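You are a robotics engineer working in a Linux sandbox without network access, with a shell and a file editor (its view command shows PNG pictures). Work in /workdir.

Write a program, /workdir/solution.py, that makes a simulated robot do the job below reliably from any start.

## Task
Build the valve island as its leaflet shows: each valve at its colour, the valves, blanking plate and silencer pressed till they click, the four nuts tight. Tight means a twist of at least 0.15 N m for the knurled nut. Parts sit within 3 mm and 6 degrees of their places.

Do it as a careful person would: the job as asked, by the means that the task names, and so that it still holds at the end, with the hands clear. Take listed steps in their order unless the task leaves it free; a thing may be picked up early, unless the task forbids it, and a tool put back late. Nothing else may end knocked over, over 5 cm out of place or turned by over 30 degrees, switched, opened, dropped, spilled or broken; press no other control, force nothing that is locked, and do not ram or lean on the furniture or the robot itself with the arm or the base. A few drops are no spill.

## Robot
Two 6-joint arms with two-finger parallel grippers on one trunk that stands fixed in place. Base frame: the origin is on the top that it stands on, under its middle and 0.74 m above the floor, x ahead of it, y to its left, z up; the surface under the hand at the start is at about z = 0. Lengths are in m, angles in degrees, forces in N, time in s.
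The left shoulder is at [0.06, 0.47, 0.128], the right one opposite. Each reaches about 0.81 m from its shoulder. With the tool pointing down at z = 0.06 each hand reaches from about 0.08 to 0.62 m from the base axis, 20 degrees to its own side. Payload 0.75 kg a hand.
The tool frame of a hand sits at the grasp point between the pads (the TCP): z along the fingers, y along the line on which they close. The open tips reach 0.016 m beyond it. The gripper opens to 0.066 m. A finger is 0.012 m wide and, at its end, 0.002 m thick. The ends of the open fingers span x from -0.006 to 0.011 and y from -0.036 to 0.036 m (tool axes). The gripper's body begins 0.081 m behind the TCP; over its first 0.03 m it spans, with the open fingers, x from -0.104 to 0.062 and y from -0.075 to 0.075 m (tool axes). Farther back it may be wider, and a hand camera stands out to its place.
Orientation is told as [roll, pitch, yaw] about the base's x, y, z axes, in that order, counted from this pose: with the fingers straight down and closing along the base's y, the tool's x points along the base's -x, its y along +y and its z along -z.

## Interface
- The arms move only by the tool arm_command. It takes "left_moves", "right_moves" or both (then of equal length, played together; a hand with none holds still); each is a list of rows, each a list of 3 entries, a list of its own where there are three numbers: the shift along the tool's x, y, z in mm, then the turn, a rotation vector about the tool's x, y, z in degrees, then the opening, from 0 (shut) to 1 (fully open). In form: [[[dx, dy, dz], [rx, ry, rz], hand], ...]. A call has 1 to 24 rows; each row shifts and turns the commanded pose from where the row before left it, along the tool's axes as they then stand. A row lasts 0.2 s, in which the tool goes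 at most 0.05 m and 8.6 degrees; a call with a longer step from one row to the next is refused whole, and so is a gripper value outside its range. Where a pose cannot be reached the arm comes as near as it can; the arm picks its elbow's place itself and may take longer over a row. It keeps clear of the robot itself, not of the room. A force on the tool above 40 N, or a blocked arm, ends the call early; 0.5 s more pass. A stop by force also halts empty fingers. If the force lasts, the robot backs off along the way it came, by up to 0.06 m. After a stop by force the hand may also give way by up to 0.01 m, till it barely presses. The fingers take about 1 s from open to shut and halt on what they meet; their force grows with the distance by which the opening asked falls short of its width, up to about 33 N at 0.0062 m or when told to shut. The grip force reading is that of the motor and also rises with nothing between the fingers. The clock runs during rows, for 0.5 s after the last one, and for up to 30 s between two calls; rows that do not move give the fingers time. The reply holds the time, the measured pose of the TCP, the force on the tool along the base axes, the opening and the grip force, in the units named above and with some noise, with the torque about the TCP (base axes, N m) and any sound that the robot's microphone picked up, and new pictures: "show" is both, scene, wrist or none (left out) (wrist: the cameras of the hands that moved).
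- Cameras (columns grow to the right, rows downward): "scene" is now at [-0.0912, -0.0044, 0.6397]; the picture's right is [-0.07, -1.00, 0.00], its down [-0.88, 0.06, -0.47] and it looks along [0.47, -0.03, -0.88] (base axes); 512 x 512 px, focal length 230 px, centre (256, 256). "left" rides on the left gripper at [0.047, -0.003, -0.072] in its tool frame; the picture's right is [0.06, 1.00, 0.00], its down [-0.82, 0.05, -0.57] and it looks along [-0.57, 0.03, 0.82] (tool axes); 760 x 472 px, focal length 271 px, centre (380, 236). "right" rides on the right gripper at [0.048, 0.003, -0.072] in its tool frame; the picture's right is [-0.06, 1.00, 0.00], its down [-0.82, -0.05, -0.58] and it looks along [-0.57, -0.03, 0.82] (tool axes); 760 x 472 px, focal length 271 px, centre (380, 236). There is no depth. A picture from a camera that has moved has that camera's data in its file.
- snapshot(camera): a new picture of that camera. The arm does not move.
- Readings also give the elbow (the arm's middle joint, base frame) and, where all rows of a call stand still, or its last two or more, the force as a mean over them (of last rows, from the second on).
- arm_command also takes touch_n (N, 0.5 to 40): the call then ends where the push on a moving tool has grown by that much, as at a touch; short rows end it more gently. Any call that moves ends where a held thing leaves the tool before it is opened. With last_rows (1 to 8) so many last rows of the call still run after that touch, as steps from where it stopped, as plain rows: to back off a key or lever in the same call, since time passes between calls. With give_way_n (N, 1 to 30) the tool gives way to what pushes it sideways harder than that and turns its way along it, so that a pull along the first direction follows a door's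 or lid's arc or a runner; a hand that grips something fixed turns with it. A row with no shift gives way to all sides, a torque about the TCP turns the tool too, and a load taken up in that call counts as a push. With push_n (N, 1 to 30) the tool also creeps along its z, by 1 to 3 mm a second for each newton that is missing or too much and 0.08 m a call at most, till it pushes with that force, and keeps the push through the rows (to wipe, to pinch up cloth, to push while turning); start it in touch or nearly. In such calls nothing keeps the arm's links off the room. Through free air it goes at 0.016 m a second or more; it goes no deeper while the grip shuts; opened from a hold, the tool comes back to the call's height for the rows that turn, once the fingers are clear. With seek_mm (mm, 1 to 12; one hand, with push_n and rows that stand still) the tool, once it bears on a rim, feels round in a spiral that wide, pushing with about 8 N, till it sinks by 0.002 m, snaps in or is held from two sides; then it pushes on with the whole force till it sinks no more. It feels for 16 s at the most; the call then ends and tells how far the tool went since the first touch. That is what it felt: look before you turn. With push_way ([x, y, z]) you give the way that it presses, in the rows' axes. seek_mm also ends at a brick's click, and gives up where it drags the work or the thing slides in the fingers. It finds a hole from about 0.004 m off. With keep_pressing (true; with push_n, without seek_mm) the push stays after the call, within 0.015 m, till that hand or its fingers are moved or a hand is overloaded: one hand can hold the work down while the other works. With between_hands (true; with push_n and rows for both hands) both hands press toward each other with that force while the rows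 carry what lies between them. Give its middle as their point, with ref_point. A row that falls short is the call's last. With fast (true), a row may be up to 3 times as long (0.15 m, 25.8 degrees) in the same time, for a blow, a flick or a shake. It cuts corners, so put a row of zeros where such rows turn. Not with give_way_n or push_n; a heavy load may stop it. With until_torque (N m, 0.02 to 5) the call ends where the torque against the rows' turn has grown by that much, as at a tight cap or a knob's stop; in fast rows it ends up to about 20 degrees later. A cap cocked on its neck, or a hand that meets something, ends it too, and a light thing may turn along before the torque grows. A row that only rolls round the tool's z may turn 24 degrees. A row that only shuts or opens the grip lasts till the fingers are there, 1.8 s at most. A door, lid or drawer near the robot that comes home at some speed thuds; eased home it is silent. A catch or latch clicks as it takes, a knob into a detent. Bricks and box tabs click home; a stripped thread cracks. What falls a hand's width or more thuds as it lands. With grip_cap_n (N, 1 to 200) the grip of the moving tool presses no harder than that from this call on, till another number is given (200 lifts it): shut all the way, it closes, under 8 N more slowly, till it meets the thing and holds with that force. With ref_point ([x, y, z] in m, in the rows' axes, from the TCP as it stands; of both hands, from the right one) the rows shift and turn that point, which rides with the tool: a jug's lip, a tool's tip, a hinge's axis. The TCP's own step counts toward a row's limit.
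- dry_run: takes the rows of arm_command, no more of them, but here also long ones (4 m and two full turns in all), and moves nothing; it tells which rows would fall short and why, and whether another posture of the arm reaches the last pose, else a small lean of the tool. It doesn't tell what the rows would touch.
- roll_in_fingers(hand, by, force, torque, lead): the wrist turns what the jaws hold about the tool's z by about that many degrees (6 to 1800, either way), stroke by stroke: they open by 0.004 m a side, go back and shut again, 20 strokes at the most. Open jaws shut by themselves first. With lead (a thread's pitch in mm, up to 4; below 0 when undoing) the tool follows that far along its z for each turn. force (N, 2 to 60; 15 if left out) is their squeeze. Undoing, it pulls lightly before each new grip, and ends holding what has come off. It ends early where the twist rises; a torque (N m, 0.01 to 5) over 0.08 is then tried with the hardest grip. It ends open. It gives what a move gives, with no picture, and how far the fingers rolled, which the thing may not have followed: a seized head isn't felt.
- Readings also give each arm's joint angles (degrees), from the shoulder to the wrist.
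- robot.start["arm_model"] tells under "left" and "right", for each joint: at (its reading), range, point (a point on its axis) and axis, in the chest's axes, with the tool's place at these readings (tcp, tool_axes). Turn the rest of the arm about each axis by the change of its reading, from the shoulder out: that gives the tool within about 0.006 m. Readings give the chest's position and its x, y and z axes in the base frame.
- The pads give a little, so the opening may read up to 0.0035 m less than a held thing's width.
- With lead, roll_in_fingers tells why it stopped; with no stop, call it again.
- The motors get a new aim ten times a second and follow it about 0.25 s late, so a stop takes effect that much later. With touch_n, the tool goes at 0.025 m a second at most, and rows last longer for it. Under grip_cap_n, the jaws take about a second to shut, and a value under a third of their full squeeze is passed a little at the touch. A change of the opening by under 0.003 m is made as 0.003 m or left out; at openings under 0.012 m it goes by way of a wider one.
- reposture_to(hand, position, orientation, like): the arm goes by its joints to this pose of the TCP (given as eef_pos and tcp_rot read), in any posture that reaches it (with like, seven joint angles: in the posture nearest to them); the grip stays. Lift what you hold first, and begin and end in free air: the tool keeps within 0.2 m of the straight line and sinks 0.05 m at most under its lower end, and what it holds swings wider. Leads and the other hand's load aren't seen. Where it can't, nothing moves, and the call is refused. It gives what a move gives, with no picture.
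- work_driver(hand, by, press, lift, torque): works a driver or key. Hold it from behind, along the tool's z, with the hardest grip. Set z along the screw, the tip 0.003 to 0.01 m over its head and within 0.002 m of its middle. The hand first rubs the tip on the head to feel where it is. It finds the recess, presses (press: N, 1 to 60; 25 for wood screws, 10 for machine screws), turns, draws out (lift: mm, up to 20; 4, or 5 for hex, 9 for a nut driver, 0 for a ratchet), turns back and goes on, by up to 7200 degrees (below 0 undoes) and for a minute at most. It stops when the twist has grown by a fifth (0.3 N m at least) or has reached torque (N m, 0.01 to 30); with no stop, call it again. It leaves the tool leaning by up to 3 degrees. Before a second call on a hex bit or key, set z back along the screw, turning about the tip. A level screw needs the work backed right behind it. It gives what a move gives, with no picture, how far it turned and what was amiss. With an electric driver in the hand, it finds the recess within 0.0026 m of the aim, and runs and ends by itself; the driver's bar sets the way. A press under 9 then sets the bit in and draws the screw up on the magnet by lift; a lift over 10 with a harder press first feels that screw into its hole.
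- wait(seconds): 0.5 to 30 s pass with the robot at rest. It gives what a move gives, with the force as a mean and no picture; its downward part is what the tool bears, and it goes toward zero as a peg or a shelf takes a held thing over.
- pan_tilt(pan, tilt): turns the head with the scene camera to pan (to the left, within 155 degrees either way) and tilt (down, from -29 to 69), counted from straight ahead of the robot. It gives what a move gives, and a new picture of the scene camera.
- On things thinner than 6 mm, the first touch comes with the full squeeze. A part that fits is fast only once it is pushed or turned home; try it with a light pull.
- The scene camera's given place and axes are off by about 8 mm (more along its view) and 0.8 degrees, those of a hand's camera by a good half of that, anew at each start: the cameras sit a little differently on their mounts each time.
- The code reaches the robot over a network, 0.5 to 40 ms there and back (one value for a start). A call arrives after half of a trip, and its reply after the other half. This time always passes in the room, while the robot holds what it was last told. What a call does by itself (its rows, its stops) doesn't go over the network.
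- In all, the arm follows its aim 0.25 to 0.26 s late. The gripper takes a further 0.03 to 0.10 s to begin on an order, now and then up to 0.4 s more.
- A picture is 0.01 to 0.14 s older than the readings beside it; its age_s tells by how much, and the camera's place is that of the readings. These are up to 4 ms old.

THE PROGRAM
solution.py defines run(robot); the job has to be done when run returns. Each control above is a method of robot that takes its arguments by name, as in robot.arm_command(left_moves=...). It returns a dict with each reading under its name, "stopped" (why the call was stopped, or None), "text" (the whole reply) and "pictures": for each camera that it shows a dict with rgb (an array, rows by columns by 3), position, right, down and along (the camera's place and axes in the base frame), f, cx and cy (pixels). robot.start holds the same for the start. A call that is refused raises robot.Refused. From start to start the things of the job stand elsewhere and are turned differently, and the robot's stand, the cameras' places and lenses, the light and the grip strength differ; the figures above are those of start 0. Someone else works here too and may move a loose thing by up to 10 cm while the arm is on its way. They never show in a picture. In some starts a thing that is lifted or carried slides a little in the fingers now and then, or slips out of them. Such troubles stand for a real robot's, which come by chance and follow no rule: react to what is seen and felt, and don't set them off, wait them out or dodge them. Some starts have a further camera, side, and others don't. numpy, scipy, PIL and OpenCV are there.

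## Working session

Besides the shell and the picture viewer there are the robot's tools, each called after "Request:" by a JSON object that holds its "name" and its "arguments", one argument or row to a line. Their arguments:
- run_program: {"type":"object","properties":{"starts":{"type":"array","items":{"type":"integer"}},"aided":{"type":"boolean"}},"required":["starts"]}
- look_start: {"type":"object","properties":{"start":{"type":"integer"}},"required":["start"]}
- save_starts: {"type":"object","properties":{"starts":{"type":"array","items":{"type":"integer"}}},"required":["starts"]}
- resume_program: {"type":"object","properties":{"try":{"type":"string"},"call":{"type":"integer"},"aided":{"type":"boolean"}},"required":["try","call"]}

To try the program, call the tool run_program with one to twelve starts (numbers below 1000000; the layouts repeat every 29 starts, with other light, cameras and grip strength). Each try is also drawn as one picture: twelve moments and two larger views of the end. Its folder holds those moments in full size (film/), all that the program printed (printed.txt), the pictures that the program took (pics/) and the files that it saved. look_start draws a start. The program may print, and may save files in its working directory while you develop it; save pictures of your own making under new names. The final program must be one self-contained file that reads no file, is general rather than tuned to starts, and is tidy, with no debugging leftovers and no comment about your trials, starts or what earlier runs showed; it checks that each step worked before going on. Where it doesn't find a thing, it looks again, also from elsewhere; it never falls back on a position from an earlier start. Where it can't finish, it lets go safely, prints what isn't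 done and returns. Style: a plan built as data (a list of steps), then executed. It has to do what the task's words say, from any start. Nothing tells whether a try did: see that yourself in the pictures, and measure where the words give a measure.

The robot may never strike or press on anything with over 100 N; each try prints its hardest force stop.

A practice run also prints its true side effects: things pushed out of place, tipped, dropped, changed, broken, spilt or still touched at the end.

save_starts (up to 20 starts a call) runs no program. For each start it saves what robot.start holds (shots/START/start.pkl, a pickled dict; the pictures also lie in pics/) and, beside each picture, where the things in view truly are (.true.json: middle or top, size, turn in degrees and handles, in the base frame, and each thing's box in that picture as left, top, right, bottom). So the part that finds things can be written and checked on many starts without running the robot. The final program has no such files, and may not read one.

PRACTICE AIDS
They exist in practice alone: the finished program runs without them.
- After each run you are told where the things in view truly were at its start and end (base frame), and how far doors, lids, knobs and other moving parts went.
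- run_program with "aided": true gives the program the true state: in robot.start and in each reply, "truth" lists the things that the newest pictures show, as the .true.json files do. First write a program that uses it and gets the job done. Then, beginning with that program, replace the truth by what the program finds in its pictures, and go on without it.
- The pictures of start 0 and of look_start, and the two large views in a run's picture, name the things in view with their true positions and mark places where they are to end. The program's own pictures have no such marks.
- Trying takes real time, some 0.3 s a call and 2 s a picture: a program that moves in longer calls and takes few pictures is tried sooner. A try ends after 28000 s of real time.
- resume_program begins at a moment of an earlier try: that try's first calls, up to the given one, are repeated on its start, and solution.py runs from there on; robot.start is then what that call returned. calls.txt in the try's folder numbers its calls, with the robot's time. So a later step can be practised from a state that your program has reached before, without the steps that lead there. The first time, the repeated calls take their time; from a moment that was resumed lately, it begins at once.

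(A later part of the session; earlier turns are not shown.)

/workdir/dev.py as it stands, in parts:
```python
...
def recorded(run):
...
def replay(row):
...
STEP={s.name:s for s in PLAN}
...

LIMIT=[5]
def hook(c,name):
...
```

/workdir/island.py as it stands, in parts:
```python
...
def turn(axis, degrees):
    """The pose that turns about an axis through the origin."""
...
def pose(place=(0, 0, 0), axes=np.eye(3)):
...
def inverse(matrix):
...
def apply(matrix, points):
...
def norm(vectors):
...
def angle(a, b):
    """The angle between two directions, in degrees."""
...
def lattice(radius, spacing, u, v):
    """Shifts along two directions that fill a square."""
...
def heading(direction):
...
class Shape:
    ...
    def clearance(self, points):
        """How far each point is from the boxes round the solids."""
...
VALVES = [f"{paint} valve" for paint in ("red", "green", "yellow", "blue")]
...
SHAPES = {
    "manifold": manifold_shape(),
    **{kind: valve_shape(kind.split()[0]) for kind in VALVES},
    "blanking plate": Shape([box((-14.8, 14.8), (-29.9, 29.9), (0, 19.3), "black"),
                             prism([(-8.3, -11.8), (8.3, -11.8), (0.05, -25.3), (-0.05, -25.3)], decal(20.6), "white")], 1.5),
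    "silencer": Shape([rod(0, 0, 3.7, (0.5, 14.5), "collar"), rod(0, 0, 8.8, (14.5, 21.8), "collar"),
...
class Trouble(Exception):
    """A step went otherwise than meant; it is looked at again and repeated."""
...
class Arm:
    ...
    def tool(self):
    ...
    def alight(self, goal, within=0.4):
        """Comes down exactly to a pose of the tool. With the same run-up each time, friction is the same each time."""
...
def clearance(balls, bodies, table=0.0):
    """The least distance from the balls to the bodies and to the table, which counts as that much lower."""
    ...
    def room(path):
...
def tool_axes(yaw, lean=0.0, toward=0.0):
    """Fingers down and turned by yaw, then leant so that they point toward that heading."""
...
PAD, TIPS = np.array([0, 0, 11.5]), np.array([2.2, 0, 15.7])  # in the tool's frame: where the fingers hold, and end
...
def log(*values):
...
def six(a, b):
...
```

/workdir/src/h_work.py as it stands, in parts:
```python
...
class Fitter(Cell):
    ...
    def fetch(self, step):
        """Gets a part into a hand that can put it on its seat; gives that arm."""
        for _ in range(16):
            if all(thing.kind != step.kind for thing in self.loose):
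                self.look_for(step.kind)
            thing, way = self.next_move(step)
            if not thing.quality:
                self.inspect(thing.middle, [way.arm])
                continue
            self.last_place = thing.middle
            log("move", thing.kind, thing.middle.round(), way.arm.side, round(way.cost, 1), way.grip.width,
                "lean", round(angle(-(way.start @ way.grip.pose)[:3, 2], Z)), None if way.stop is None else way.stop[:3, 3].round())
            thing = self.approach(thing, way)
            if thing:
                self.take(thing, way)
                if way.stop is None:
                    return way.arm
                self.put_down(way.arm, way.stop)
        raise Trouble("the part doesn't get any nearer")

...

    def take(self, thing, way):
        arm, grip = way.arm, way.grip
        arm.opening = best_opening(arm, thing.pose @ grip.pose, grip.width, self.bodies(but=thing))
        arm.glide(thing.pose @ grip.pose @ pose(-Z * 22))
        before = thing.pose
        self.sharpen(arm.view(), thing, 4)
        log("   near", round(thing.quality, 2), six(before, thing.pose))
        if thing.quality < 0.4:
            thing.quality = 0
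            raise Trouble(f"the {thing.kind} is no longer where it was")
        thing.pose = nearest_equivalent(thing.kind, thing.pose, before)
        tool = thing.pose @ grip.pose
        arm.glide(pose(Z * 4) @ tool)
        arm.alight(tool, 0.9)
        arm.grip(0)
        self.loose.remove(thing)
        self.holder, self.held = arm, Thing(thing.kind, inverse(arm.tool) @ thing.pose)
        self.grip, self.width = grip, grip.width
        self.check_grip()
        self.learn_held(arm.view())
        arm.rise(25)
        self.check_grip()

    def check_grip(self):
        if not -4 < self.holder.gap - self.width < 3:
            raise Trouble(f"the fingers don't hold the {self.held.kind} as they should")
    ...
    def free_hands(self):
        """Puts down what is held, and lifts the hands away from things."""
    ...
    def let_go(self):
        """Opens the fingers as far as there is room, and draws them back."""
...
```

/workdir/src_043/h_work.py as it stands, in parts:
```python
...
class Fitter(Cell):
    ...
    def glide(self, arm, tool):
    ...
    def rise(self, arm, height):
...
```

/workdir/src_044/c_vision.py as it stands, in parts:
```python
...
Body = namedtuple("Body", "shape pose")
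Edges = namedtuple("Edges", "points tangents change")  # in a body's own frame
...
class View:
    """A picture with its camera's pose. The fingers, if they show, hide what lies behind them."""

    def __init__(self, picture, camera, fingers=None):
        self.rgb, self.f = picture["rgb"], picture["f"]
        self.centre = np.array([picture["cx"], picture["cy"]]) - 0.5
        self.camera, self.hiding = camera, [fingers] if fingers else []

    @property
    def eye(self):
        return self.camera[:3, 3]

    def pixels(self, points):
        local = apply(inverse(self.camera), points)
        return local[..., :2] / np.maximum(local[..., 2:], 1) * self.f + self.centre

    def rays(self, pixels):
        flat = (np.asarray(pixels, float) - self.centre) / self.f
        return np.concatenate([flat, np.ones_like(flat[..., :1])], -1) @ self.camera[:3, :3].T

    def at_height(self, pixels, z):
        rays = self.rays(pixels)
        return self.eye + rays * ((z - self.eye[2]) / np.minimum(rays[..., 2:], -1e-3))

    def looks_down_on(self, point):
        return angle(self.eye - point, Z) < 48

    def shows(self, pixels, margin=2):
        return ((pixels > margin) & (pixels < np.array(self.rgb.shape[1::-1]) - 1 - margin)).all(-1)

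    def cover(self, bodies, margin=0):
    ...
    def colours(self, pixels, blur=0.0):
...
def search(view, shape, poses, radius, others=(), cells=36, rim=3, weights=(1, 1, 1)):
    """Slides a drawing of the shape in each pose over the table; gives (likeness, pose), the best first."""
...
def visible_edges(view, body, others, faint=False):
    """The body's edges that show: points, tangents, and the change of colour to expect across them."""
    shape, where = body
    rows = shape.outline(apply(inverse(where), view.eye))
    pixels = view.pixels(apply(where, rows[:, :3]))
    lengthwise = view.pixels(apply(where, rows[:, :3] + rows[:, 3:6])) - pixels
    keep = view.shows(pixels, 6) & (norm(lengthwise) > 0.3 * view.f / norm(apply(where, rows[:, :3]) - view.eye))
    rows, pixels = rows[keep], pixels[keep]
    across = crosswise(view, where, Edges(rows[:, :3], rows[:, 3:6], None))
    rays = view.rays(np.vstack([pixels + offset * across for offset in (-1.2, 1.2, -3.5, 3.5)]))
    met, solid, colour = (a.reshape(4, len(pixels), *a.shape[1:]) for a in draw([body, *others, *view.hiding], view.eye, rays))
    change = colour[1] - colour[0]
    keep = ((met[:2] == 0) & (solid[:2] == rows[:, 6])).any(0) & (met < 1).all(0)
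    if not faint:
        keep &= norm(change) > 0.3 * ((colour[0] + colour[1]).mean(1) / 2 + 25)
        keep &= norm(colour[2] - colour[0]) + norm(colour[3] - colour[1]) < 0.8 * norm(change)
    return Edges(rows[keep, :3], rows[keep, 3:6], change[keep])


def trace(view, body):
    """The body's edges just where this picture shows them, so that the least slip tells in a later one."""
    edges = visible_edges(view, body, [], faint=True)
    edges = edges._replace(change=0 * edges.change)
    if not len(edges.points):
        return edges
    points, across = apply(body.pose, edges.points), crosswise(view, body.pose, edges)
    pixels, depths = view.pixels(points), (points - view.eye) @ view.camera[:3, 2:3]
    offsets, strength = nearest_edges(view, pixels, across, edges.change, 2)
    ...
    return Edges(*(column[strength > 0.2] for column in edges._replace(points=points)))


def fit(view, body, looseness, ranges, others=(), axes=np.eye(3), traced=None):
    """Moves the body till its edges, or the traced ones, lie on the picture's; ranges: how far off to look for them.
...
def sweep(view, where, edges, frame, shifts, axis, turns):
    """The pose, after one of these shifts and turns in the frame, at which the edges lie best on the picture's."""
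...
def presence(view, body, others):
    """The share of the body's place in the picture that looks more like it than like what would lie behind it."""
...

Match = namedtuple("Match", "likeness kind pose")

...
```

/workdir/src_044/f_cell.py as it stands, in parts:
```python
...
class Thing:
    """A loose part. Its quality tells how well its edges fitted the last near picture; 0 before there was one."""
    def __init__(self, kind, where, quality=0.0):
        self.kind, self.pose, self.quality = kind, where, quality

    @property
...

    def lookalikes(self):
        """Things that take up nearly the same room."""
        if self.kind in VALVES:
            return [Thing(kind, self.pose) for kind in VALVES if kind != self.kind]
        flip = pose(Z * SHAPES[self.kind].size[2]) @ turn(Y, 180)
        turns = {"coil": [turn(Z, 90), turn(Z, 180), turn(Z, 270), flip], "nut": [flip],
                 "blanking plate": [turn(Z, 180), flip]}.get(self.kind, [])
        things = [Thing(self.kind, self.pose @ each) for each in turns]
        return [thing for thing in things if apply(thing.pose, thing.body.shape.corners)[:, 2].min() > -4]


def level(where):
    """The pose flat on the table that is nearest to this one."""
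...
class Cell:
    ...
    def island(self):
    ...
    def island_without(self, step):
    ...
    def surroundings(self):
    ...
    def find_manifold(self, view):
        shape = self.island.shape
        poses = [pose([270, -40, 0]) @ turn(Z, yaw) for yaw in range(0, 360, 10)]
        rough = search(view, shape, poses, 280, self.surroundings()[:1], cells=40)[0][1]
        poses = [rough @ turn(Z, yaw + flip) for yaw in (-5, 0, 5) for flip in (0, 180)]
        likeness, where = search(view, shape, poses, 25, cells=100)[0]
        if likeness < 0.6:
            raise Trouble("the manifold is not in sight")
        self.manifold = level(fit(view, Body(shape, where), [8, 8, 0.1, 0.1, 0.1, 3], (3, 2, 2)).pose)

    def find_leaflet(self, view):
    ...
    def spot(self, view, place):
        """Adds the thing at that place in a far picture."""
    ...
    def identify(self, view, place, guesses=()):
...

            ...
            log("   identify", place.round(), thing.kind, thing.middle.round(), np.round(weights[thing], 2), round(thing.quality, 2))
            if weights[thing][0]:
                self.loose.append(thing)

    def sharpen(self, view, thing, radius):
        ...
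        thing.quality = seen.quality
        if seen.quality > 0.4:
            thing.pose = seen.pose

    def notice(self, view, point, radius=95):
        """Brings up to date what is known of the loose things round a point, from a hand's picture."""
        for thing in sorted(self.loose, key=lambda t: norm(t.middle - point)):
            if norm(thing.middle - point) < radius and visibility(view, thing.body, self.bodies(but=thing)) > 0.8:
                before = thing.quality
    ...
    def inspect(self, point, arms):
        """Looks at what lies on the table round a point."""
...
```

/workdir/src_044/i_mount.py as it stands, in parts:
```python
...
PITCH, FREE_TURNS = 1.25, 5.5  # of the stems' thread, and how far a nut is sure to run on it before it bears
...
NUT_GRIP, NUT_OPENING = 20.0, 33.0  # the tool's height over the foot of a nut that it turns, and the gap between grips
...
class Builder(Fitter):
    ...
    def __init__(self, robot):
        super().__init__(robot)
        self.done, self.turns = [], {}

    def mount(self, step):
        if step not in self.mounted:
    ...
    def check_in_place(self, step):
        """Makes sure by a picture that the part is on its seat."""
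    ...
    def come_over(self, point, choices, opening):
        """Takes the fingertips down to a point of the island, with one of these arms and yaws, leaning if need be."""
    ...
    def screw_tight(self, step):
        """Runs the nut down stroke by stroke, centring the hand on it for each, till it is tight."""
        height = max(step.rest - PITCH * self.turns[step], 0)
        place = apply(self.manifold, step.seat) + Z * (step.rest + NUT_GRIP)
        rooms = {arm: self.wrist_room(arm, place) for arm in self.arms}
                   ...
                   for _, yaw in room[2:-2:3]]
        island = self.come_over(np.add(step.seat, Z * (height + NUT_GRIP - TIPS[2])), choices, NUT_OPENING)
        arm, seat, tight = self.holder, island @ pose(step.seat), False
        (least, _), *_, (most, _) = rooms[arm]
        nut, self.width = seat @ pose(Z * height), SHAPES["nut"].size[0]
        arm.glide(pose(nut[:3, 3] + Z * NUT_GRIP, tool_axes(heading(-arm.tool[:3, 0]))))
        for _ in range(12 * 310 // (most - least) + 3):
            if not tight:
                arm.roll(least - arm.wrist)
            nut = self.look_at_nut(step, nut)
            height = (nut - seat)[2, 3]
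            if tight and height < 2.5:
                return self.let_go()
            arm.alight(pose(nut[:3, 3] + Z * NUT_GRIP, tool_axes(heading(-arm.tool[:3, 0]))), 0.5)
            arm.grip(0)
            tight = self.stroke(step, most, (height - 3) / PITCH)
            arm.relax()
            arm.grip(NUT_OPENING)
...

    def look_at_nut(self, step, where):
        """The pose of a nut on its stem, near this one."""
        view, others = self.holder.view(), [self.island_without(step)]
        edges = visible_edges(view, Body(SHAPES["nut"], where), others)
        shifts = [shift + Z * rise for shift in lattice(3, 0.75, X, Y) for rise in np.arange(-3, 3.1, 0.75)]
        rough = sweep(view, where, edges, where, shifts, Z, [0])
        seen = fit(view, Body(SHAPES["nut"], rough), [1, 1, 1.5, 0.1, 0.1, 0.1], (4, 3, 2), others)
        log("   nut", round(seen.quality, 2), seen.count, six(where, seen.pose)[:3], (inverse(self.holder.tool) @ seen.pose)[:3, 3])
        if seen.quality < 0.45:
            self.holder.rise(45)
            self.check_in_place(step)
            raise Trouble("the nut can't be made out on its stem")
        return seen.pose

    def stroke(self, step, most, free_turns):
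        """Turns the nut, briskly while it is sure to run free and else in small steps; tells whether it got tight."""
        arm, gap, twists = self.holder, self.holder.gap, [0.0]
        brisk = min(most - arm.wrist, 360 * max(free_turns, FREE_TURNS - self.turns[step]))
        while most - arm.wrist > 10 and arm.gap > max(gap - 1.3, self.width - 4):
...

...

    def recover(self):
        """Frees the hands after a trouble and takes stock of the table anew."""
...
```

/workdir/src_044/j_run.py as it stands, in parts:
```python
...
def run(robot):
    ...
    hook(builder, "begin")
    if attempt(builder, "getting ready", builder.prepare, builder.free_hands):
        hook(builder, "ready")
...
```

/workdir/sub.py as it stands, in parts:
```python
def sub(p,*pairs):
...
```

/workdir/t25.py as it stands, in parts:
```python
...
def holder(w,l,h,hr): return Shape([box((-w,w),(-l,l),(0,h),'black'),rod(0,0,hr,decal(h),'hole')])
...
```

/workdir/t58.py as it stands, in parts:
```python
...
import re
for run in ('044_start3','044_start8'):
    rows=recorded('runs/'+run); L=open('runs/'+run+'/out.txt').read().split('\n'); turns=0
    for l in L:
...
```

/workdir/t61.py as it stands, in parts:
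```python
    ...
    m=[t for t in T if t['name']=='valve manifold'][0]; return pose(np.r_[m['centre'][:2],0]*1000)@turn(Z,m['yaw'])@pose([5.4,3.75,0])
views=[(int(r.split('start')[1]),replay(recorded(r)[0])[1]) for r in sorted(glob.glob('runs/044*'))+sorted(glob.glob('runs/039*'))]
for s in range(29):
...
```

View /workdir/v/a.png

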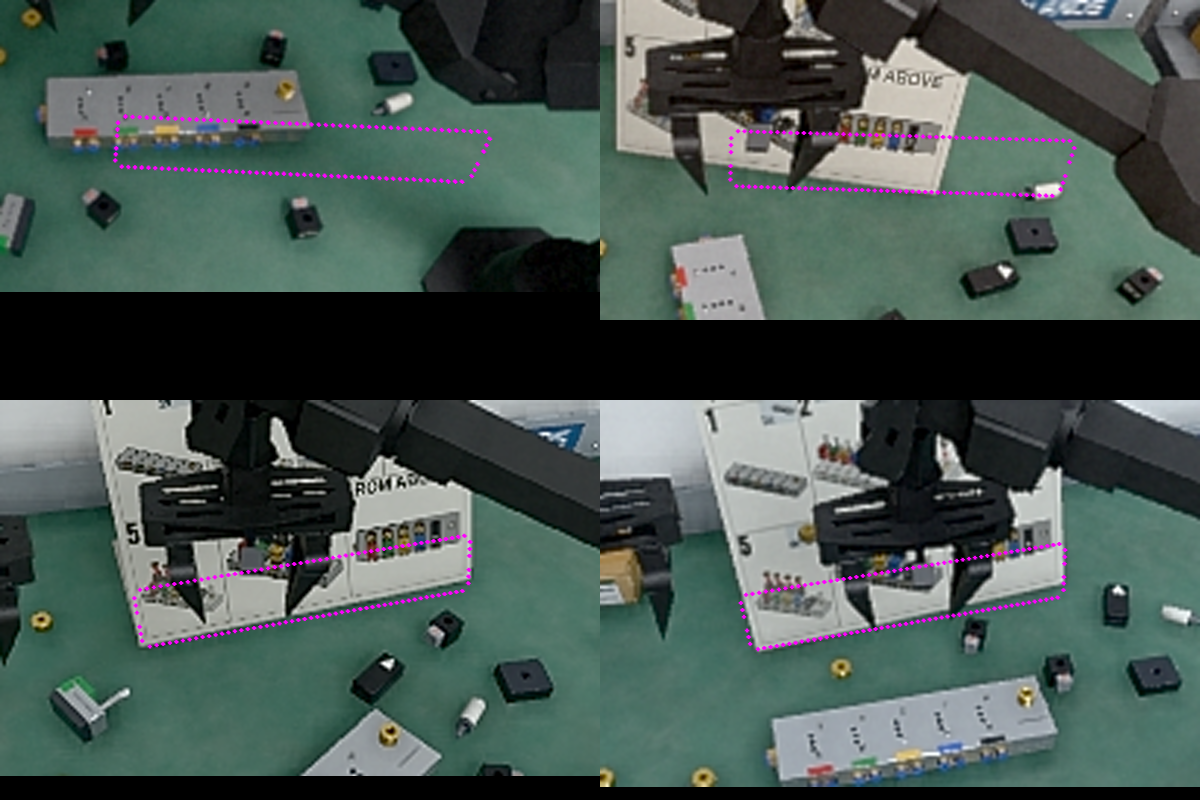

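```bash
cd /workdir && cat > e1.py <<'E'
from sub import sub
sub('src/c_vision.py',
('''def trace(view, body):
    """The body's edges just where this picture shows them, so that the least slip tells in a later one."""
    edges = visible_edges(view, body, [], faint=True)
    edges = edges._replace(change=0 * edges.change)
''','''def trace(view, body):
    """The body's edges just where this picture shows them, so that the least slip tells in a later one."""
    edges = visible_edges(view, body, [], faint=True)
'''),
('''    """The body's edges that show: points, tangents, and the change of colour to expect across them."""''',
'''    """The body's edges that show, and the change of colour across them; with the faint ones, no change is foretold."""'''),
('''    return Edges(rows[keep, :3], rows[keep, 3:6], change[keep])''','''    return Edges(rows[keep, :3], rows[keep, 3:6], change[keep] * (not faint))'''),
('''Match = namedtuple(''','''def shows_collar(view, nut):
    """Whether the face of a nut that looks toward the camera has the step of its collar, rather than being flat."""
    face = nut @ pose(Z * SHAPES["nut"].size[2] * ((view.eye - nut[:3, 3]) @ nut[:3, 2] > 0))
    radii = np.arange(5.7, 9.5, 0.4)
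    spokes = [[(r * math.cos(a), r * math.sin(a), 0) for r in radii] for a in np.radians(range(0, 360, 15))]
    light = np.log(np.maximum(view.colours(view.pixels(apply(face, spokes)), 0.5).sum(2), 0) + 30).T
    slope, base = np.polyfit(radii, light, 1)
    return np.percentile((light - base - slope * radii[:, None]).std(0), 60) > 0.035


Match = namedtuple('''))
sub('src/f_cell.py',
('''        self.kind, self.pose, self.quality = kind, where, quality
''','''        self.kind, self.pose, self.quality, self.visits = kind, where, quality, 0
'''),
('''    def lookalikes(self):
        """Things that take up nearly the same room."""
        if self.kind in VALVES:
            return [Thing(kind, self.pose) for kind in VALVES if kind != self.kind]
        flip = pose(Z * SHAPES[self.kind].size[2]) @ turn(Y, 180)
        turns = {"coil": [turn(Z, 90), turn(Z, 180), turn(Z, 270), flip], "nut": [flip],
                 "blanking plate": [turn(Z, 180), flip]}.get(self.kind, [])
''','''    @property
    def flip(self):
        """The move in its own frame that turns it upside down on the spot."""
        return pose(Z * SHAPES[self.kind].size[2]) @ turn(Y, 180)

    def overlaps(self, other):
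        return min(clearance(np.array([[*a.middle, 0]]), [b.body], np.inf) for a, b in ((self, other), (other, self))) < 4

    def lookalikes(self):
        """Things that take up nearly the same room."""
        if self.kind in VALVES:
            return [Thing(kind, self.pose) for kind in VALVES if kind != self.kind]
        turns = {"coil": [turn(Z, 90), turn(Z, 180), turn(Z, 270), self.flip],
                 "blanking plate": [turn(Z, 180), self.flip]}.get(self.kind, [])
'''),
('''        shape = self.island.shape
        poses = [pose([270, -40, 0]) @ turn(Z, yaw) for yaw in range(0, 360, 10)]
        rough = search(view, shape, poses, 280, self.surroundings()[:1], cells=40)[0][1]
        poses = [rough @ turn(Z, yaw + flip) for yaw in (-5, 0, 5) for flip in (0, 180)]
        likeness, where = search(view, shape, poses, 25, cells=100)[0]
        if likeness < 0.6:
            raise Trouble("the manifold is not in sight")
        self.manifold = level(fit(view, Body(shape, where), [8, 8, 0.1, 0.1, 0.1, 3], (3, 2, 2)).pose)
''','''        """Tries where it was, then the likeliest other places, till its edges fit."""
        shape, ruled_out, rough, finds = self.island.shape, self.surroundings()[:1], self.manifold, []
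        anyhow = [pose([270, -40, 0]) @ turn(Z, yaw) for yaw in range(0, 360, 10)]
        for count in range(4):
            if count:
                rough = search(view, shape, anyhow, 280, ruled_out, cells=40)[0][1]
                ruled_out.append(Body(shape, rough))
            poses = [rough @ turn(Z, yaw + flip) for yaw in (-5, 0, 5) for flip in (0, 180)]
            likeness, where = search(view, shape, poses, 25, cells=100)[0]
            seen = fit(view, Body(shape, where), [8, 8, 0.1, 0.1, 0.1, 3], (3, 2, 2))
            log("   manifold", round(likeness, 2), round(seen.quality, 2), seen.pose[:2, 3].round())
            finds.append((likeness + seen.quality, seen.pose))
            if count and max(score for score, _ in finds) > 1.55:
                break
        score, where = max(finds, key=lambda find: find[0])
        if score < (1.1 if self.mounted else 1.4):
            raise Trouble("the manifold is not in sight")
        self.manifold = level(where)
'''),
('''            if weights[thing][0]:
                self.loose.append(thing)
''','''            if weights[thing][0]:
                self.loose = [other for other in self.loose if other.quality or not other.overlaps(thing)] + [thing]
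'''),
('''        if seen.quality > 0.4:
            thing.pose = seen.pose

''','''        if seen.quality > 0.4:
            thing.pose = seen.pose
            if (thing.kind == "nut" and "nut" in self.upset and abs(seen.pose[2, 2]) > 0.9 and view.looks_down_on(thing.middle)
                    and norm(view.eye - thing.middle) < 255 and shows_collar(view, seen.pose) != thing.lies_oddly):
                thing.pose = seen.pose @ thing.flip

'''))
sub('src/h_work.py',
('''                self.inspect(thing.middle, [way.arm])
                continue
''','''                self.inspect(thing.middle, [way.arm])
                thing.visits += 1
                self.loose = [each for each in self.loose if each.quality or each.visits < 3]
                continue
'''),
('''            if thing:
                self.take(thing, way)
                if way.stop is None:
''','''            if thing and self.take(thing, way):
                if way.stop is None:
'''),
('''    def take(self, thing, way):
        arm, grip = way.arm, way.grip
''','''    def take(self, thing, way):
        """Picks the part up, unless a last look shows that it lies otherwise by now; tells whether it did."""
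        arm, grip = way.arm, way.grip
'''),
('''        if thing.quality < 0.4:
            thing.quality = 0
            raise Trouble(f"the {thing.kind} is no longer where it was")
''','''        if thing.quality < 0.4 or angle(thing.pose[:3, 2], before[:3, 2]) > 30:
            thing.quality = 0
            arm.rise(40)
            return False
'''),
('''        arm.rise(25)
        self.check_grip()

''','''        arm.rise(25)
        self.check_grip()
        return True

'''))
sub('src/i_mount.py',
('''        height = max(step.rest - PITCH * self.turns[step], 0)
        place = ''','''        place = '''),
('''        island = self.come_over(np.add(step.seat, Z * (height + NUT_GRIP - TIPS[2])), choices, NUT_OPENING)
        arm, seat, tight = self.holder, island @ pose(step.seat), False
''','''        island = self.come_over(np.add(step.seat, Z * (self.nut_height(step) + NUT_GRIP - TIPS[2])), choices, NUT_OPENING)
        arm, seat, tight = self.holder, island @ pose(step.seat), False
'''),
('''        nut, self.width = seat @ pose(Z * height), SHAPES["nut"].size[0]
        arm.glide(pose(nut[:3, 3] + Z * NUT_GRIP, tool_axes(heading(-arm.tool[:3, 0]))))
''','''        self.width = SHAPES["nut"].size[0]

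        def gripping():
            return pose(seat[:3, 3] + Z * (self.nut_height(step) + NUT_GRIP), tool_axes(heading(-arm.tool[:3, 0])))

        arm.glide(gripping())
'''),
('''            nut = self.look_at_nut(step, nut)
            height = (nut - seat)[2, 3]
            if tight and height < 2.5:
                return self.let_go()
            arm.alight(pose(nut[:3, 3] + Z * NUT_GRIP, tool_axes(heading(-arm.tool[:3, 0]))), 0.5)
            arm.grip(0)
            tight = self.stroke(step, most, (height - 3) / PITCH)
''','''            seat = self.look_at_nut(step, seat)
            if tight and self.nut_height(step) < 3:
                return self.let_go()
            arm.alight(gripping(), 0.5)
            arm.grip(0)
            tight = self.stroke(step, most)
'''),
('''    def look_at_nut(self, step, where):
        """The pose of a nut on its stem, near this one."""
        view, others = self.holder.view(), [self.island_without(step)]
        edges = visible_edges(view, Body(SHAPES["nut"], where), others)
        shifts = [shift + Z * rise for shift in lattice(3, 0.75, X, Y) for rise in np.arange(-3, 3.1, 0.75)]
        rough = sweep(view, where, edges, where, shifts, Z, [0])
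        seen = fit(view, Body(SHAPES["nut"], rough), [1, 1, 1.5, 0.1, 0.1, 0.1], (4, 3, 2), others)
        log("   nut", round(seen.quality, 2), seen.count, six(where, seen.pose)[:3], (inverse(self.holder.tool) @ seen.pose)[:3, 3])
        if seen.quality < 0.45:
            self.holder.rise(45)
            self.check_in_place(step)
            raise Trouble("the nut can't be made out on its stem")
        return seen.pose

    def stroke(self, step, most, free_turns):
''','''    def nut_height(self, step):
        """How far a nut is above its seat, going by the turns that it has had."""
        return max(step.rest - PITCH * self.turns[step], 0)

    def look_at_nut(self, step, seat):
        """The seat's pose, from where the nut shows above it. A nut that has not followed the turns is counted anew."""
        view, others, shape = self.holder.view(), [self.island_without(step)], SHAPES["nut"]
        above = pose(Z * self.nut_height(step))
        edges = visible_edges(view, Body(shape, above @ seat), others, faint=True)
        rough = sweep(view, above @ seat, edges, seat, lattice(4, 0.5, X, Y), Z, [0])
        nut = fit(view, Body(shape, rough), [1.5, 1.5, 0.05, 0.1, 0.1, 0.1], (3, 2), others, traced=edges)
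        free = fit(view, Body(shape, nut.pose), [4, 4, 6, 0.1, 0.1, 0.1], (4, 3, 2), others, traced=edges)
        share = presence(view, Body(shape, nut.pose), others)
        log("   nut", round(nut.quality, 2), round(share, 2), six(above @ seat, nut.pose)[:2], round((free.pose - nut.pose)[2, 3], 1),
            (inverse(self.holder.tool) @ nut.pose)[:3, 3])
        if share < 0.4:
            self.holder.rise(45)
            self.check_in_place(step)
            raise Trouble("the nut can't be made out on its stem")
        if (free.pose - nut.pose)[2, 3] > 4 and self.turns[step] > 3:
            self.turns[step] = max(step.rest - (free.pose - seat)[2, 3], 0) / PITCH
            nut, above = free, pose(Z * (free.pose - seat)[2, 3])
        return inverse(above) @ nut.pose

    def stroke(self, step, most):
'''),
('360 * max(free_turns, FREE_TURNS - self.turns[step]))','360 * (FREE_TURNS - self.turns[step]))'),
('''    def recover(self):''','''    def start_over(self):
        """Frees the hands and turns the head, to see the table from another side."""
        self.free_hands()
        pan, tilt = next(self.head_turns)
        self.robot.pan_tilt(pan=pan, tilt=tilt)

    def recover(self):'''),
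('''        self.done, self.turns = [], {}
''','''        self.done, self.turns = [], {}
        self.head_turns = itertools.cycle([(0, 60), (-10, 54), (10, 66)])
'''))
sub('src/j_run.py',('builder.prepare, builder.free_hands','builder.prepare, builder.start_over'))
E
python e1.py && sh build.sh && cat > t65.py <<'E'
from dev import *
import re,types
I.log=lambda *a: print(*a[1:4],end=' | ')
for run in ('044_start3','044_start8'):
    rows=recorded('runs/'+run); L=open('runs/'+run+'/out.txt').read().split('\n'); turns=0
    for l in L:
        if l.startswith('STEP'): name=l[5:]; turns=0; print('\n'+name,end=': ') if 'nut' in name else 0
        if l.startswith('#view'): i=int(l.split()[1])
        if l.startswith('   stroke'): turns=float(l.split()[1])
        if l.startswith('   nut'):
            c,v=replay(rows[i]); step=STEP[name]; c.turns={step:turns}; c.holder.view=lambda:v; c.look_at_nut(step,c.manifold@pose(step.seat))
print()
for run in sorted(glob.glob('runs/044*'))+sorted(glob.glob('runs/039*')):
    rows=recorded(run); print(run)
    for r in [r for r in rows if r['side']=='scene']:
        c,v=replay(r); print(len(c.mounted),end=': ')
        try: c.find_manifold(v)
        except Trouble as t: print(t)
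        print()
E
python t65.py
```

```text
red nut: 0.61 0.91 [-0.5  -0.89] | 0.71 0.9 [-0.   -0.86] | 0.68 0.88 [-0.22 -0.74] | 0.66 0.86 [-0.43 -0.99] | 0.62 0.85 [-0.23 -0.64] | 0.64 0.81 [-0.29 -0.69] | 0.64 0.81 [-0.28 -0.72] | 0.66 0.81 [ 0.01 -0.67] | 0.63 0.89 [-0.23 -0.84] | 
green nut: 0.66 0.84 [-0.35 -0.36] | 0.7 0.81 [-0.33 -0.47] | 0.71 0.82 [-0.06 -0.45] | 0.68 0.8 [-0.29 -0.57] | 0.64 0.77 [-0.13 -0.21] | 0.66 0.77 [-0.12 -0.43] | 0.66 0.78 [-0.49 -0.77] | 0.68 0.77 [-0.39 -0.51] | 0.53 0.88 [-0.32 -0.57] | 0.71 0.78 [-0.1  -0.23] | 0.43 0.86 [-0.74 -0.57] | 
yellow nut: 0.7 0.85 [-0.48 -0.18] | 0.72 0.83 [-0.56 -0.17] | 0.71 0.82 [-0.57 -0.26] | 0.68 0.81 [-0.36 -0.1 ] | 0.65 0.79 [-0.41 -0.23] | 0.64 0.79 [-0.49 -0.23] | 0.56 0.79 [-0.69 -0.09] | 0.71 0.78 [-0.47 -0.27] | 0.39 0.78 [-0.81 -1.03] | 
blue nut: 0.72 0.78 [-0.2   0.14] | 0.74 0.77 [-0.35  0.06] | 0.74 0.77 [-0.36  0.23] | 0.71 0.77 [-0.43  0.32] | 0.67 0.74 [-0.17  0.1 ] | 0.66 0.74 [-0.14  0.26] | 0.67 0.75 [-0.26 -0.01] | 0.71 0.71 [-0.04  0.1 ] | 0.61 0.88 [-0.23 -0.22] | 0.68 0.72 [-0.22 -0.07] | 0.65 0.88 [-0.24 -0.23] | 
red nut: 0.51 0.86 [ 0.08 -0.11] | 0.54 0.87 [ 0.07 -0.36] | 0.55 0.87 [ 0.39 -0.18] | 0.48 0.82 [ 0.03 -0.07] | 0.46 0.8 [ 0.29 -0.2 ] | 0.48 0.78 [ 0.01 -0.11] | 0.43 0.75 [ 0.1  -0.08] | 0.44 0.76 [ 0.24 -0.04] | 0.46 0.81 [ 0.12 -0.28] | 
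green nut: 0.52 0.82 [ 0.21 -0.28] | 0.53 0.83 [0.04 0.08] | 0.51 0.81 [ 0.18 -0.4 ] | 0.48 0.81 [ 0.15 -0.33] | 0.48 0.76 [ 0.17 -0.03] | 0.48 0.75 [0.22 0.17] | 0.5 0.73 [-0.   -0.28] | 0.46 0.76 [0.04 0.11] | 0.43 0.83 [ 0.07 -0.26] | 
yellow nut: 0.58 0.77 [ 0.26 -0.17] | 0.57 0.75 [ 0.13 -0.43] | 0.53 0.78 [-0.07 -0.25] | 0.43 0.75 [ 0.17 -0.34] | 0.51 0.73 [ 0.4  -0.09] | 0.53 0.75 [-0.07 -0.12] | 0.46 0.74 [ 0.15 -0.16] | 0.38 0.76 [ 0.35 -0.32] | 0.48 0.77 [ 0.39 -0.32] | 0.48 0.73 [ 0.21 -0.04] | 0.57 0.75 [ 0.09 -0.82] | 0.36 0.74 [ 0.88 -0.61] | 0.65 0.74 [ 0.18 -0.82] | 0.48 0.77 [ 0.05 -0.42] | 
blue nut: 0.55 0.88 [-0.03 -0.23] | 0.53 0.88 [-0.09 -0.29] | 0.54 0.87 [ 0.18 -0.33] | 0.52 0.87 [ 0.03 -0.19] | 0.55 0.85 [ 0.04 -0.29] | 0.55 0.84 [ 0.22 -0.19] | 0.52 0.81 [-0.09 -0.17] | 0.52 0.83 [-0.04 -0.18] | 0.51 0.84 [-0.02 -0.35] | 
runs/044_start21
0: 0.34 0.17 [281. -64.] | 0.87 0.98 [398. -63.] | 
0: 0.75 0.53 [ 547. -150.] | 0.86 0.97 [398. -63.] | 
0: 0.75 0.53 [ 547. -150.] | 0.86 0.98 [398. -63.] | 
0: 0.75 0.49 [ 547. -152.] | 0.87 0.98 [398. -63.] | 
0: 0.75 0.49 [ 547. -152.] | 0.87 0.98 [398. -63.] | 
runs/044_start3
0: 0.55 0.23 [240. -67.] | 0.91 0.99 [ 237. -102.] | 
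0: 0.93 0.99 [ 237. -102.] | 0.9 0.99 [ 237. -102.] | 
11: 0.85 0.89 [ 235. -105.] | 0.83 0.89 [ 235. -105.] | 
14: 0.85 0.9 [ 235. -105.] | 0.82 0.9 [ 235. -105.] | 
runs/044_start6
0: 0.29 0.12 [265. -66.] | 0.9 0.91 [384.  18.] | 
0: 0.9 0.9 [384.  18.] | 0.9 0.9 [384.  18.] | 
1: 0.89 0.91 [376.  23.] | 0.88 0.91 [376.  23.] | 
3: 0.82 0.89 [376.  24.] | 0.81 0.89 [376.  24.] | 
3: 0.82 0.89 [376.  24.] | 0.81 0.89 [376.  24.] | 
4: 0.79 0.88 [376.  24.] | 0.78 0.89 [376.  24.] | 
4: 0.79 0.89 [376.  24.] | 0.78 0.89 [376.  24.] | 
4: 0.79 0.88 [376.  24.] | 0.78 0.88 [376.  24.] | 
4: 0.79 0.88 [376.  24.] | 0.78 0.88 [376.  24.] | 
runs/044_start8
0: 0.43 0.05 [242. -68.] | 0.88 0.98 [ 330. -114.] | 
0: 0.9 0.99 [ 330. -114.] | 0.88 0.99 [ 330. -114.] | 
0: 0.91 0.98 [ 336. -135.] | 0.87 0.98 [ 336. -135.] | 
2: 0.88 0.91 [ 336. -135.] | 0.85 0.91 [ 336. -135.] | 
12: 0.83 0.86 [ 336. -135.] | 0.79 0.86 [ 336. -135.] | 
13: 0.82 0.85 [ 336. -135.] | 0.79 0.85 [ 336. -135.] | 
13: 0.82 0.85 [ 336. -135.] | 0.79 0.85 [ 336. -135.] | 
14: 0.82 0.85 [ 336. -135.] | 0.78 0.85 [ 336. -135.] | 
runs/039_start1
0: 0.25 0.02 [239. -67.] | 0.89 0.98 [ 178. -219.] | 
0: 0.91 0.98 [ 178. -219.] | 0.89 0.98 [ 178. -219.] | 
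2: 0.87 0.86 [ 181. -211.] | 0.85 0.86 [ 181. -211.] | 
3: 0.87 0.82 [ 181. -211.] | 0.85 0.82 [ 181. -211.] | 
9: 0.85 0.81 [ 182. -211.] | 0.83 0.81 [ 182. -211.] | 
9: 0.85 0.8 [ 182. -211.] | 0.83 0.81 [ 182. -211.] | 
11: 0.85 0.77 [ 182. -211.] | 0.82 0.77 [ 182. -211.] | 
11: 0.85 0.77 [ 182. -211.] | 0.82 0.77 [ 182. -211.] | 
11: 0.85 0.78 [ 182. -211.] | 0.82 0.78 [ 182. -211.] | 
11: 0.85 0.77 [ 182. -211.] | 0.82 0.77 [ 182. -211.] | 
11: 0.84 0.77 [ 182. -211.] | 0.82 0.77 [ 182. -211.] | 
11: 0.84 0.78 [ 182. -211.] | 0.82 0.78 [ 182. -211.] | 
11: 0.84 0.77 [ 182. -211.] | 0.82 0.78 [ 182. -211.] | 
11: 0.84 0.78 [ 182. -211.] | 0.82 0.78 [ 182. -211.] | 
11: 0.84 0.78 [ 182. -211.] | 0.81 0.78 [ 182. -211.] | 
11: 0.85 0.78 [ 182. -211.] | 0.81 0.78 [ 182. -211.] | 
11: 0.84 0.77 [ 182. -211.] | 0.81 0.78 [ 182. -211.] | 
11: 0.85 0.78 [ 182. -211.] | 0.81 0.78 [ 182. -211.] | 
11: 0.84 0.78 [ 182. -211.] | 0.81 0.78 [ 182. -211.] | 
11: 0.85 0.77 [ 182. -211.] | 0.81 0.77 [ 182. -211.] | 
11: 0.85 0.77 [ 182. -211.] | 0.81 0.76 [ 182. -211.] | 
11: 0.85 0.76 [ 182. -211.] | 0.81 0.76 [ 182. -211.] | 
11: 0.85 0.76 [ 182. -211.] | 0.81 0.76 [ 182. -211.] | 
11: 0.85 0.76 [ 182. -211.] | 0.81 0.76 [ 182. -211.] | 
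11: 0.85 0.76 [ 182. -211.] | 0.81 0.77 [ 182. -211.] | 
11: 0.85 0.76 [ 182. -211.] | 0.81 0.76 [ 182. -211.] | 
runs/039_start3
0: 0.55 0.22 [240. -67.] | 0.91 0.99 [ 237. -102.] | 
0: 0.92 0.99 [ 237. -102.] | 0.9 0.99 [ 237. -102.] | 
2: 0.82 0.87 [ 235. -106.] | 0.79 0.87 [ 235. -106.] | 
2: 0.82 0.87 [ 235. -106.] | 0.8 0.87 [ 235. -106.] | 
2: 0.82 0.86 [ 235. -106.] | 0.79 0.86 [ 235. -106.] | 
2: 0.82 0.86 [ 235. -106.] | 0.79 0.86 [ 235. -106.] | 
2: 0.82 0.86 [ 235. -106.] | 0.79 0.86 [ 235. -106.] | 
2: 0.82 0.85 [ 235. -106.] | 0.79 0.86 [ 235. -106.] | 
2: 0.82 0.86 [ 235. -106.] | 0.79 0.86 [ 235. -106.] | 
2: 0.82 0.86 [ 235. -106.] | 0.79 0.86 [ 235. -106.] | 
2: 0.82 0.87 [ 235. -106.] | 0.79 0.87 [ 235. -106.] | 
2: 0.82 0.86 [ 235. -106.] | 0.79 0.86 [ 235. -106.] | 
2: 0.82 0.86 [ 235. -106.] | 0.79 0.86 [ 235. -106.] | 
2: 0.82 0.88 [ 235. -106.] | 0.8 0.88 [ 235. -106.] | 
2: 0.82 0.86 [ 235. -106.] | 0.8 0.86 [ 235. -106.] | 
2: 0.83 0.87 [ 235. -106.] | 0.8 0.87 [ 235. -106.] | 
2: 0.83 0.86 [ 235. -106.] | 0.8 0.86 [ 235. -106.] | 
2: 0.83 0.88 [ 235. -106.] | 0.8 0.88 [ 235. -106.] | 
2: 0.82 0.86 [ 235. -106.] | 0.8 0.86 [ 235. -106.] | 
2: 0.82 0.87 [ 235. -106.] | 0.8 0.87 [ 235. -106.] | 
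3: 0.82 0.86 [ 235. -106.] | 0.8 0.85 [ 235. -106.] | 
3: 0.69 0.85 [ 235. -106.] | 0.67 0.85 [ 235. -106.] | 0.56 0.38 [ 521. -182.] | 0.5 0.25 [519. -92.] | 
3: 0.69 0.84 [ 235. -106.] | 0.67 0.85 [ 235. -106.] | 0.56 0.39 [ 521. -182.] | 0.5 0.24 [519. -93.] | 
3: 0.69 0.86 [ 235. -106.] | 0.67 0.86 [ 235. -106.] | 0.56 0.39 [ 521. -182.] | 0.5 0.24 [518. -93.] | 
3: 0.69 0.85 [ 235. -106.] | 0.67 0.84 [ 235. -106.] | 0.56 0.39 [ 521. -182.] | 0.5 0.25 [518. -94.] | 
3: 0.69 0.85 [ 235. -106.] | 0.67 0.85 [ 235. -106.] | 0.56 0.39 [ 521. -182.] | 0.5 0.24 [519. -93.] | 
3: 0.7 0.85 [ 235. -106.] | 0.67 0.85 [ 235. -106.] | 0.56 0.39 [ 521. -182.] | 0.5 0.26 [518. -94.] | 
3: 0.69 0.86 [ 235. -106.] | 0.67 0.86 [ 235. -106.] | 0.56 0.4 [ 521. -182.] | 0.5 0.24 [518. -93.] | 
3: 0.7 0.85 [ 235. -106.] | 0.67 0.85 [ 235. -106.] | 0.56 0.4 [ 521. -185.] | 0.5 0.24 [519. -93.] | 
3: 0.7 0.84 [ 235. -106.] | 0.67 0.85 [ 235. -106.] | 0.56 0.39 [ 521. -182.] | 0.5 0.24 [518. -94.] | 
4: 0.72 0.87 [ 235. -106.] | 0.69 0.86 [ 235. -106.] | 
4: 0.71 0.87 [ 235. -106.] | 0.69 0.87 [ 235. -106.] | 
4: 0.71 0.86 [ 235. -106.] | 0.69 0.86 [ 235. -106.] | 
4: 0.71 0.86 [ 235. -106.] | 0.69 0.86 [ 235. -106.] | 
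4: 0.71 0.87 [ 235. -106.] | 0.69 0.87 [ 235. -106.] | 
4: 0.2 0.11 [204. -79.] | 0.55 0.42 [ 521. -180.] | 0.4 0.23 [518. -93.] | 0.34 0.07 [   6. -255.] | the manifold is not in sight

4: 0.21 0.08 [205. -78.] | 0.55 0.42 [ 521. -181.] | 0.4 0.24 [518. -95.] | 0.34 0.07 [   8. -257.] | the manifold is not in sight

4: 0.21 0.11 [206. -79.] | 0.55 0.42 [ 521. -179.] | 0.41 0.25 [518. -94.] | 0.34 0.09 [   7. -257.] | the manifold is not in sight

4: 0.2 0.1 [204. -79.] | 0.54 0.41 [ 521. -180.] | 0.4 0.25 [518. -95.] | 0.34 0.06 [   6. -256.] | the manifold is not in sight

4: 0.2 0.1 [206. -79.] | 0.55 0.42 [ 521. -180.] | 0.4 0.21 [536. -53.] | 0.34 0.06 [   7. -255.] | the manifold is not in sight

4: 0.21 0.12 [204. -79.] | 0.55 0.42 [ 521. -179.] | 0.41 0.24 [518. -94.] | 0.34 0.06 [   6. -256.] | the manifold is not in sight

4: 0.21 0.11 [205. -78.] | 0.55 0.42 [ 521. -181.] | 0.41 0.24 [518. -93.] | 0.34 0.06 [   7. -256.] | the manifold is not in sight

4: 0.2 0.11 [205. -80.] | 0.55 0.41 [ 521. -180.] | 0.41 0.24 [518. -94.] | 0.34 0.06 [   6. -256.] | the manifold is not in sight

4: 0.21 0.09 [206. -77.] | 0.54 0.41 [ 521. -180.] | 0.41 0.23 [518. -94.] | 0.34 0.06 [   7. -256.] | the manifold is not in sight

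4: 0.2 0.09 [206. -80.] | 0.55 0.42 [ 521. -180.] | 0.4 0.24 [518. -93.] | 0.34 0.06 [   6. -256.] | the manifold is not in sight

4: 0.2 0.09 [204. -79.] | 0.54 0.42 [ 521. -181.] | 0.4 0.24 [518. -94.] | 0.34 0.07 [   7. -256.] | the manifold is not in sight

4: 0.21 0.1 [202. -79.] | 0.54 0.41 [ 521. -180.] | 0.4 0.26 [518. -93.] | 0.34 0.07 [   5. -257.] | the manifold is not in sight

4: 0.21 0.1 [206. -78.] | 0.55 0.42 [ 521. -181.] | 0.4 0.24 [518. -94.] | 0.34 0.07 [   7. -256.] | the manifold is not in sight

4: 0.21 0.1 [204. -76.] | 0.55 0.43 [ 521. -181.] | 0.4 0.24 [518. -94.] | 0.34 0.07 [   5. -257.] | the manifold is not in sight

4: 0.2 0.1 [210. -79.] | 0.54 0.42 [ 521. -180.] | 0.4 0.23 [518. -93.] | 0.34 0.07 [   7. -256.] | the manifold is not in sight

4: 0.21 0.09 [203. -79.] | 0.55 0.43 [ 521. -181.] | 0.41 0.22 [518. -93.] | 0.34 0.07 [   7. -256.] | the manifold is not in sight

4: 0.2 0.13 [203. -79.] | 0.54 0.42 [ 521. -181.] | 0.4 0.25 [518. -94.] | 0.34 0.08 [   7. -257.] | the manifold is not in sight

4: 0.21 0.09 [205. -76.] | 0.54 0.41 [ 521. -180.] | 0.4 0.25 [536. -52.] | 0.34 0.06 [   7. -257.] | the manifold is not in sight

runs/039_start4
0: 0.4 0.17 [245. -70.] | 0.91 1.0 [ 310. -103.] | 
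0: 0.93 1.0 [ 310. -103.] | 0.91 1.0 [ 310. -103.] | 
0: 0.93 1.0 [320. -97.] | 0.91 1.0 [320. -97.] | 
11: 0.85 0.85 [319. -98.] | 0.82 0.85 [319. -98.] | 
11: 0.85 0.86 [319. -98.] | 0.82 0.85 [319. -98.] | 
12: 0.83 0.84 [319. -98.] | 0.82 0.84 [320. -98.] | 
12: 0.84 0.87 [319. -98.] | 0.82 0.86 [319. -98.] | 
12: 0.83 0.86 [319. -98.] | 0.82 0.86 [319. -98.] | 
12: 0.83 0.84 [319. -98.] | 0.82 0.85 [319. -98.] | 
12: 0.83 0.85 [319. -98.] | 0.82 0.85 [319. -98.] | 
12: 0.83 0.85 [319. -98.] | 0.82 0.85 [319. -98.] | 
12: 0.84 0.86 [319. -98.] | 0.82 0.86 [319. -98.] | 
12: 0.83 0.86 [319. -98.] | 0.82 0.85 [319. -98.] | 
12: 0.84 0.85 [319. -98.] | 0.82 0.85 [319. -98.] | 
12: 0.83 0.86 [319. -98.] | 0.82 0.85 [319. -98.] | 
12: 0.83 0.86 [319. -98.] | 0.82 0.86 [320. -98.] | 
12: 0.83 0.85 [319. -98.] | 0.82 0.85 [319. -98.] | 
12: 0.83 0.84 [319. -98.] | 0.82 0.85 [319. -98.] | 
runs/039_start5
0: 0.53 0.07 [243. -70.] | 0.91 0.88 [304. -24.] | 
0: 0.92 0.93 [303. -24.] | 0.91 0.89 [304. -24.] | 
1: 0.92 0.92 [294. -19.] | 0.91 0.93 [294. -19.] | 
2: 0.91 0.92 [294. -19.] | 0.89 0.92 [294. -19.] | 
3: 0.9 0.88 [294. -19.] | 0.87 0.88 [294. -19.] | 
14: 0.85 0.87 [295. -18.] | 0.84 0.87 [295. -18.] | 
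runs/039_start6
0: 0.29 0.13 [266. -66.] | 0.9 0.91 [384.  18.] | 
0: 0.9 0.9 [384.  18.] | 0.9 0.9 [384.  18.] | 
1: 0.89 0.92 [376.  24.] | 0.87 0.92 [376.  24.] | 
3: 0.82 0.87 [376.  24.] | 0.8 0.87 [376.  24.] | 
4: 0.79 0.86 [375.  24.] | 0.77 0.86 [375.  24.] | 
4: 0.79 0.86 [375.  24.] | 0.77 0.86 [375.  24.] | 
4: 0.79 0.86 [376.  24.] | 0.77 0.86 [376.  24.] | 
4: 0.79 0.85 [376.  24.] | 0.77 0.85 [376.  24.] | 
4: 0.79 0.85 [376.  24.] | 0.77 0.86 [376.  24.] | 
12: 0.75 0.81 [376.  25.] | 0.73 0.81 [376.  25.] | 
12: 0.75 0.81 [376.  25.] | 0.73 0.82 [376.  25.] | 
12: 0.75 0.81 [376.  25.] | 0.73 0.81 [376.  25.] | 
12: 0.75 0.81 [376.  25.] | 0.73 0.81 [376.  25.] | 
12: 0.75 0.81 [376.  24.] | 0.73 0.81 [376.  24.] | 
12: 0.75 0.81 [376.  24.] | 0.74 0.81 [376.  24.] | 
12: 0.74 0.81 [376.  24.] | 0.73 0.8 [376.  24.] | 
12: 0.74 0.79 [376.  24.] | 0.73 0.79 [376.  24.] | 0.41 0.18 [534. -63.] | 0.34 0.28 [508.  -3.] | 
12: 0.74 0.8 [376.  24.] | 0.73 0.81 [376.  24.] | 0.41 0.18 [534. -62.] | 0.34 0.27 [507.  -3.] | 
12: 0.74 0.81 [376.  24.] | 0.73 0.8 [376.  24.] | 
12: 0.74 0.8 [376.  24.] | 0.73 0.8 [376.  24.] | 0.4 0.19 [534. -62.] | 0.34 0.28 [508.  -3.] | 
12: 0.75 0.8 [376.  24.] | 0.73 0.81 [376.  24.] | 0.4 0.2 [533. -63.] | 0.34 0.28 [508.  -3.] | 
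12: 0.74 0.81 [376.  24.] | 0.73 0.81 [376.  24.] | 
12: 0.74 0.8 [376.  24.] | 0.73 0.8 [376.  24.] | 0.41 0.19 [534. -63.] | 0.34 0.27 [507.  -3.] | 
12: 0.74 0.8 [376.  24.] | 0.73 0.8 [376.  24.] | 0.41 0.2 [535. -64.] | 0.34 0.28 [507.  -3.] | 
12: 0.74 0.8 [376.  24.] | 0.73 0.8 [376.  24.] | 0.41 0.19 [533. -63.] | 0.34 0.28 [507.  -3.] | 
12: 0.74 0.8 [376.  24.] | 0.73 0.8 [376.  24.] | 0.41 0.19 [534. -62.] | 0.34 0.26 [508.  -3.] | 
12: 0.74 0.8 [376.  24.] | 0.73 0.79 [376.  24.] | 0.41 0.19 [534. -62.] | 0.34 0.28 [508.  -3.] | 
runs/039_start7
0: 0.52 0.14 [246. -19.] | 0.92 0.79 [ 306. -125.] | 
0: 0.91 0.8 [ 306. -126.] | 0.91 0.8 [ 306. -126.] | 
1: 0.92 0.96 [ 308. -117.] | 0.92 0.96 [ 308. -117.] | 
4: 0.82 0.88 [ 308. -118.] | 0.82 0.88 [ 308. -118.] | 
4: 0.82 0.87 [ 308. -117.] | 0.81 0.87 [ 308. -117.] | 
4: 0.82 0.86 [ 308. -118.] | 0.81 0.86 [ 308. -118.] | 
4: 0.82 0.87 [ 308. -118.] | 0.82 0.87 [ 308. -118.] | 
4: 0.82 0.87 [ 308. -118.] | 0.82 0.87 [ 308. -118.] | 
4: 0.82 0.88 [ 308. -118.] | 0.81 0.87 [ 308. -118.] | 
4: 0.82 0.88 [ 308. -118.] | 0.81 0.88 [ 308. -118.] | 
4: 0.82 0.87 [ 308. -118.] | 0.81 0.86 [ 308. -118.] | 
4: 0.82 0.88 [ 308. -118.] | 0.82 0.87 [ 308. -118.] | 
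4: 0.82 0.88 [ 308. -118.] | 0.82 0.87 [ 308. -118.] | 
4: 0.82 0.87 [ 308. -118.] | 0.81 0.87 [ 308. -118.] | 
8: 0.8 0.85 [ 307. -117.] | 0.79 0.85 [ 308. -117.] | 
8: 0.79 0.84 [ 308. -117.] | 0.79 0.84 [ 308. -117.] | 
8: 0.8 0.85 [ 308. -117.] | 0.79 0.85 [ 308. -117.] | 
8: 0.79 0.84 [ 308. -117.] | 0.79 0.84 [ 308. -117.] | 
8: 0.8 0.85 [ 308. -117.] | 0.79 0.85 [ 308. -117.] | 
8: 0.79 0.85 [ 308. -117.] | 0.79 0.85 [ 308. -117.] | 
11: 0.79 0.85 [ 308. -117.] | 0.78 0.86 [ 308. -117.] | 
```

```bash
cd /workdir && cat > e1.py <<'E'
from sub import sub
sub('src/f_cell.py',
('''            if count and max(score for score, _ in finds) > 1.55:
''','''            if likeness + seen.quality > 1.55:
'''),
('if score < (1.1 if self.mounted else 1.4):','if score < 1.35:'))
sub('dev.py',('LIMIT=[5]','LIMIT=[8]'))
E
python e1.py && sed -i 's/self.head_turns = itertools.cycle(\[(0, 60), (-10, 54), (10, 66)\])/self.head_turns = [(0, 60), (-10, 54), (10, 66)]/; s/pan, tilt = next(self.head_turns)/pan, tilt = self.head_turns[0]\n        self.head_turns = self.head_turns[1:] + self.head_turns[:1]/' src/i_mount.py && sh full.sh && python -c "import solution"
```

```text
(no output)
```

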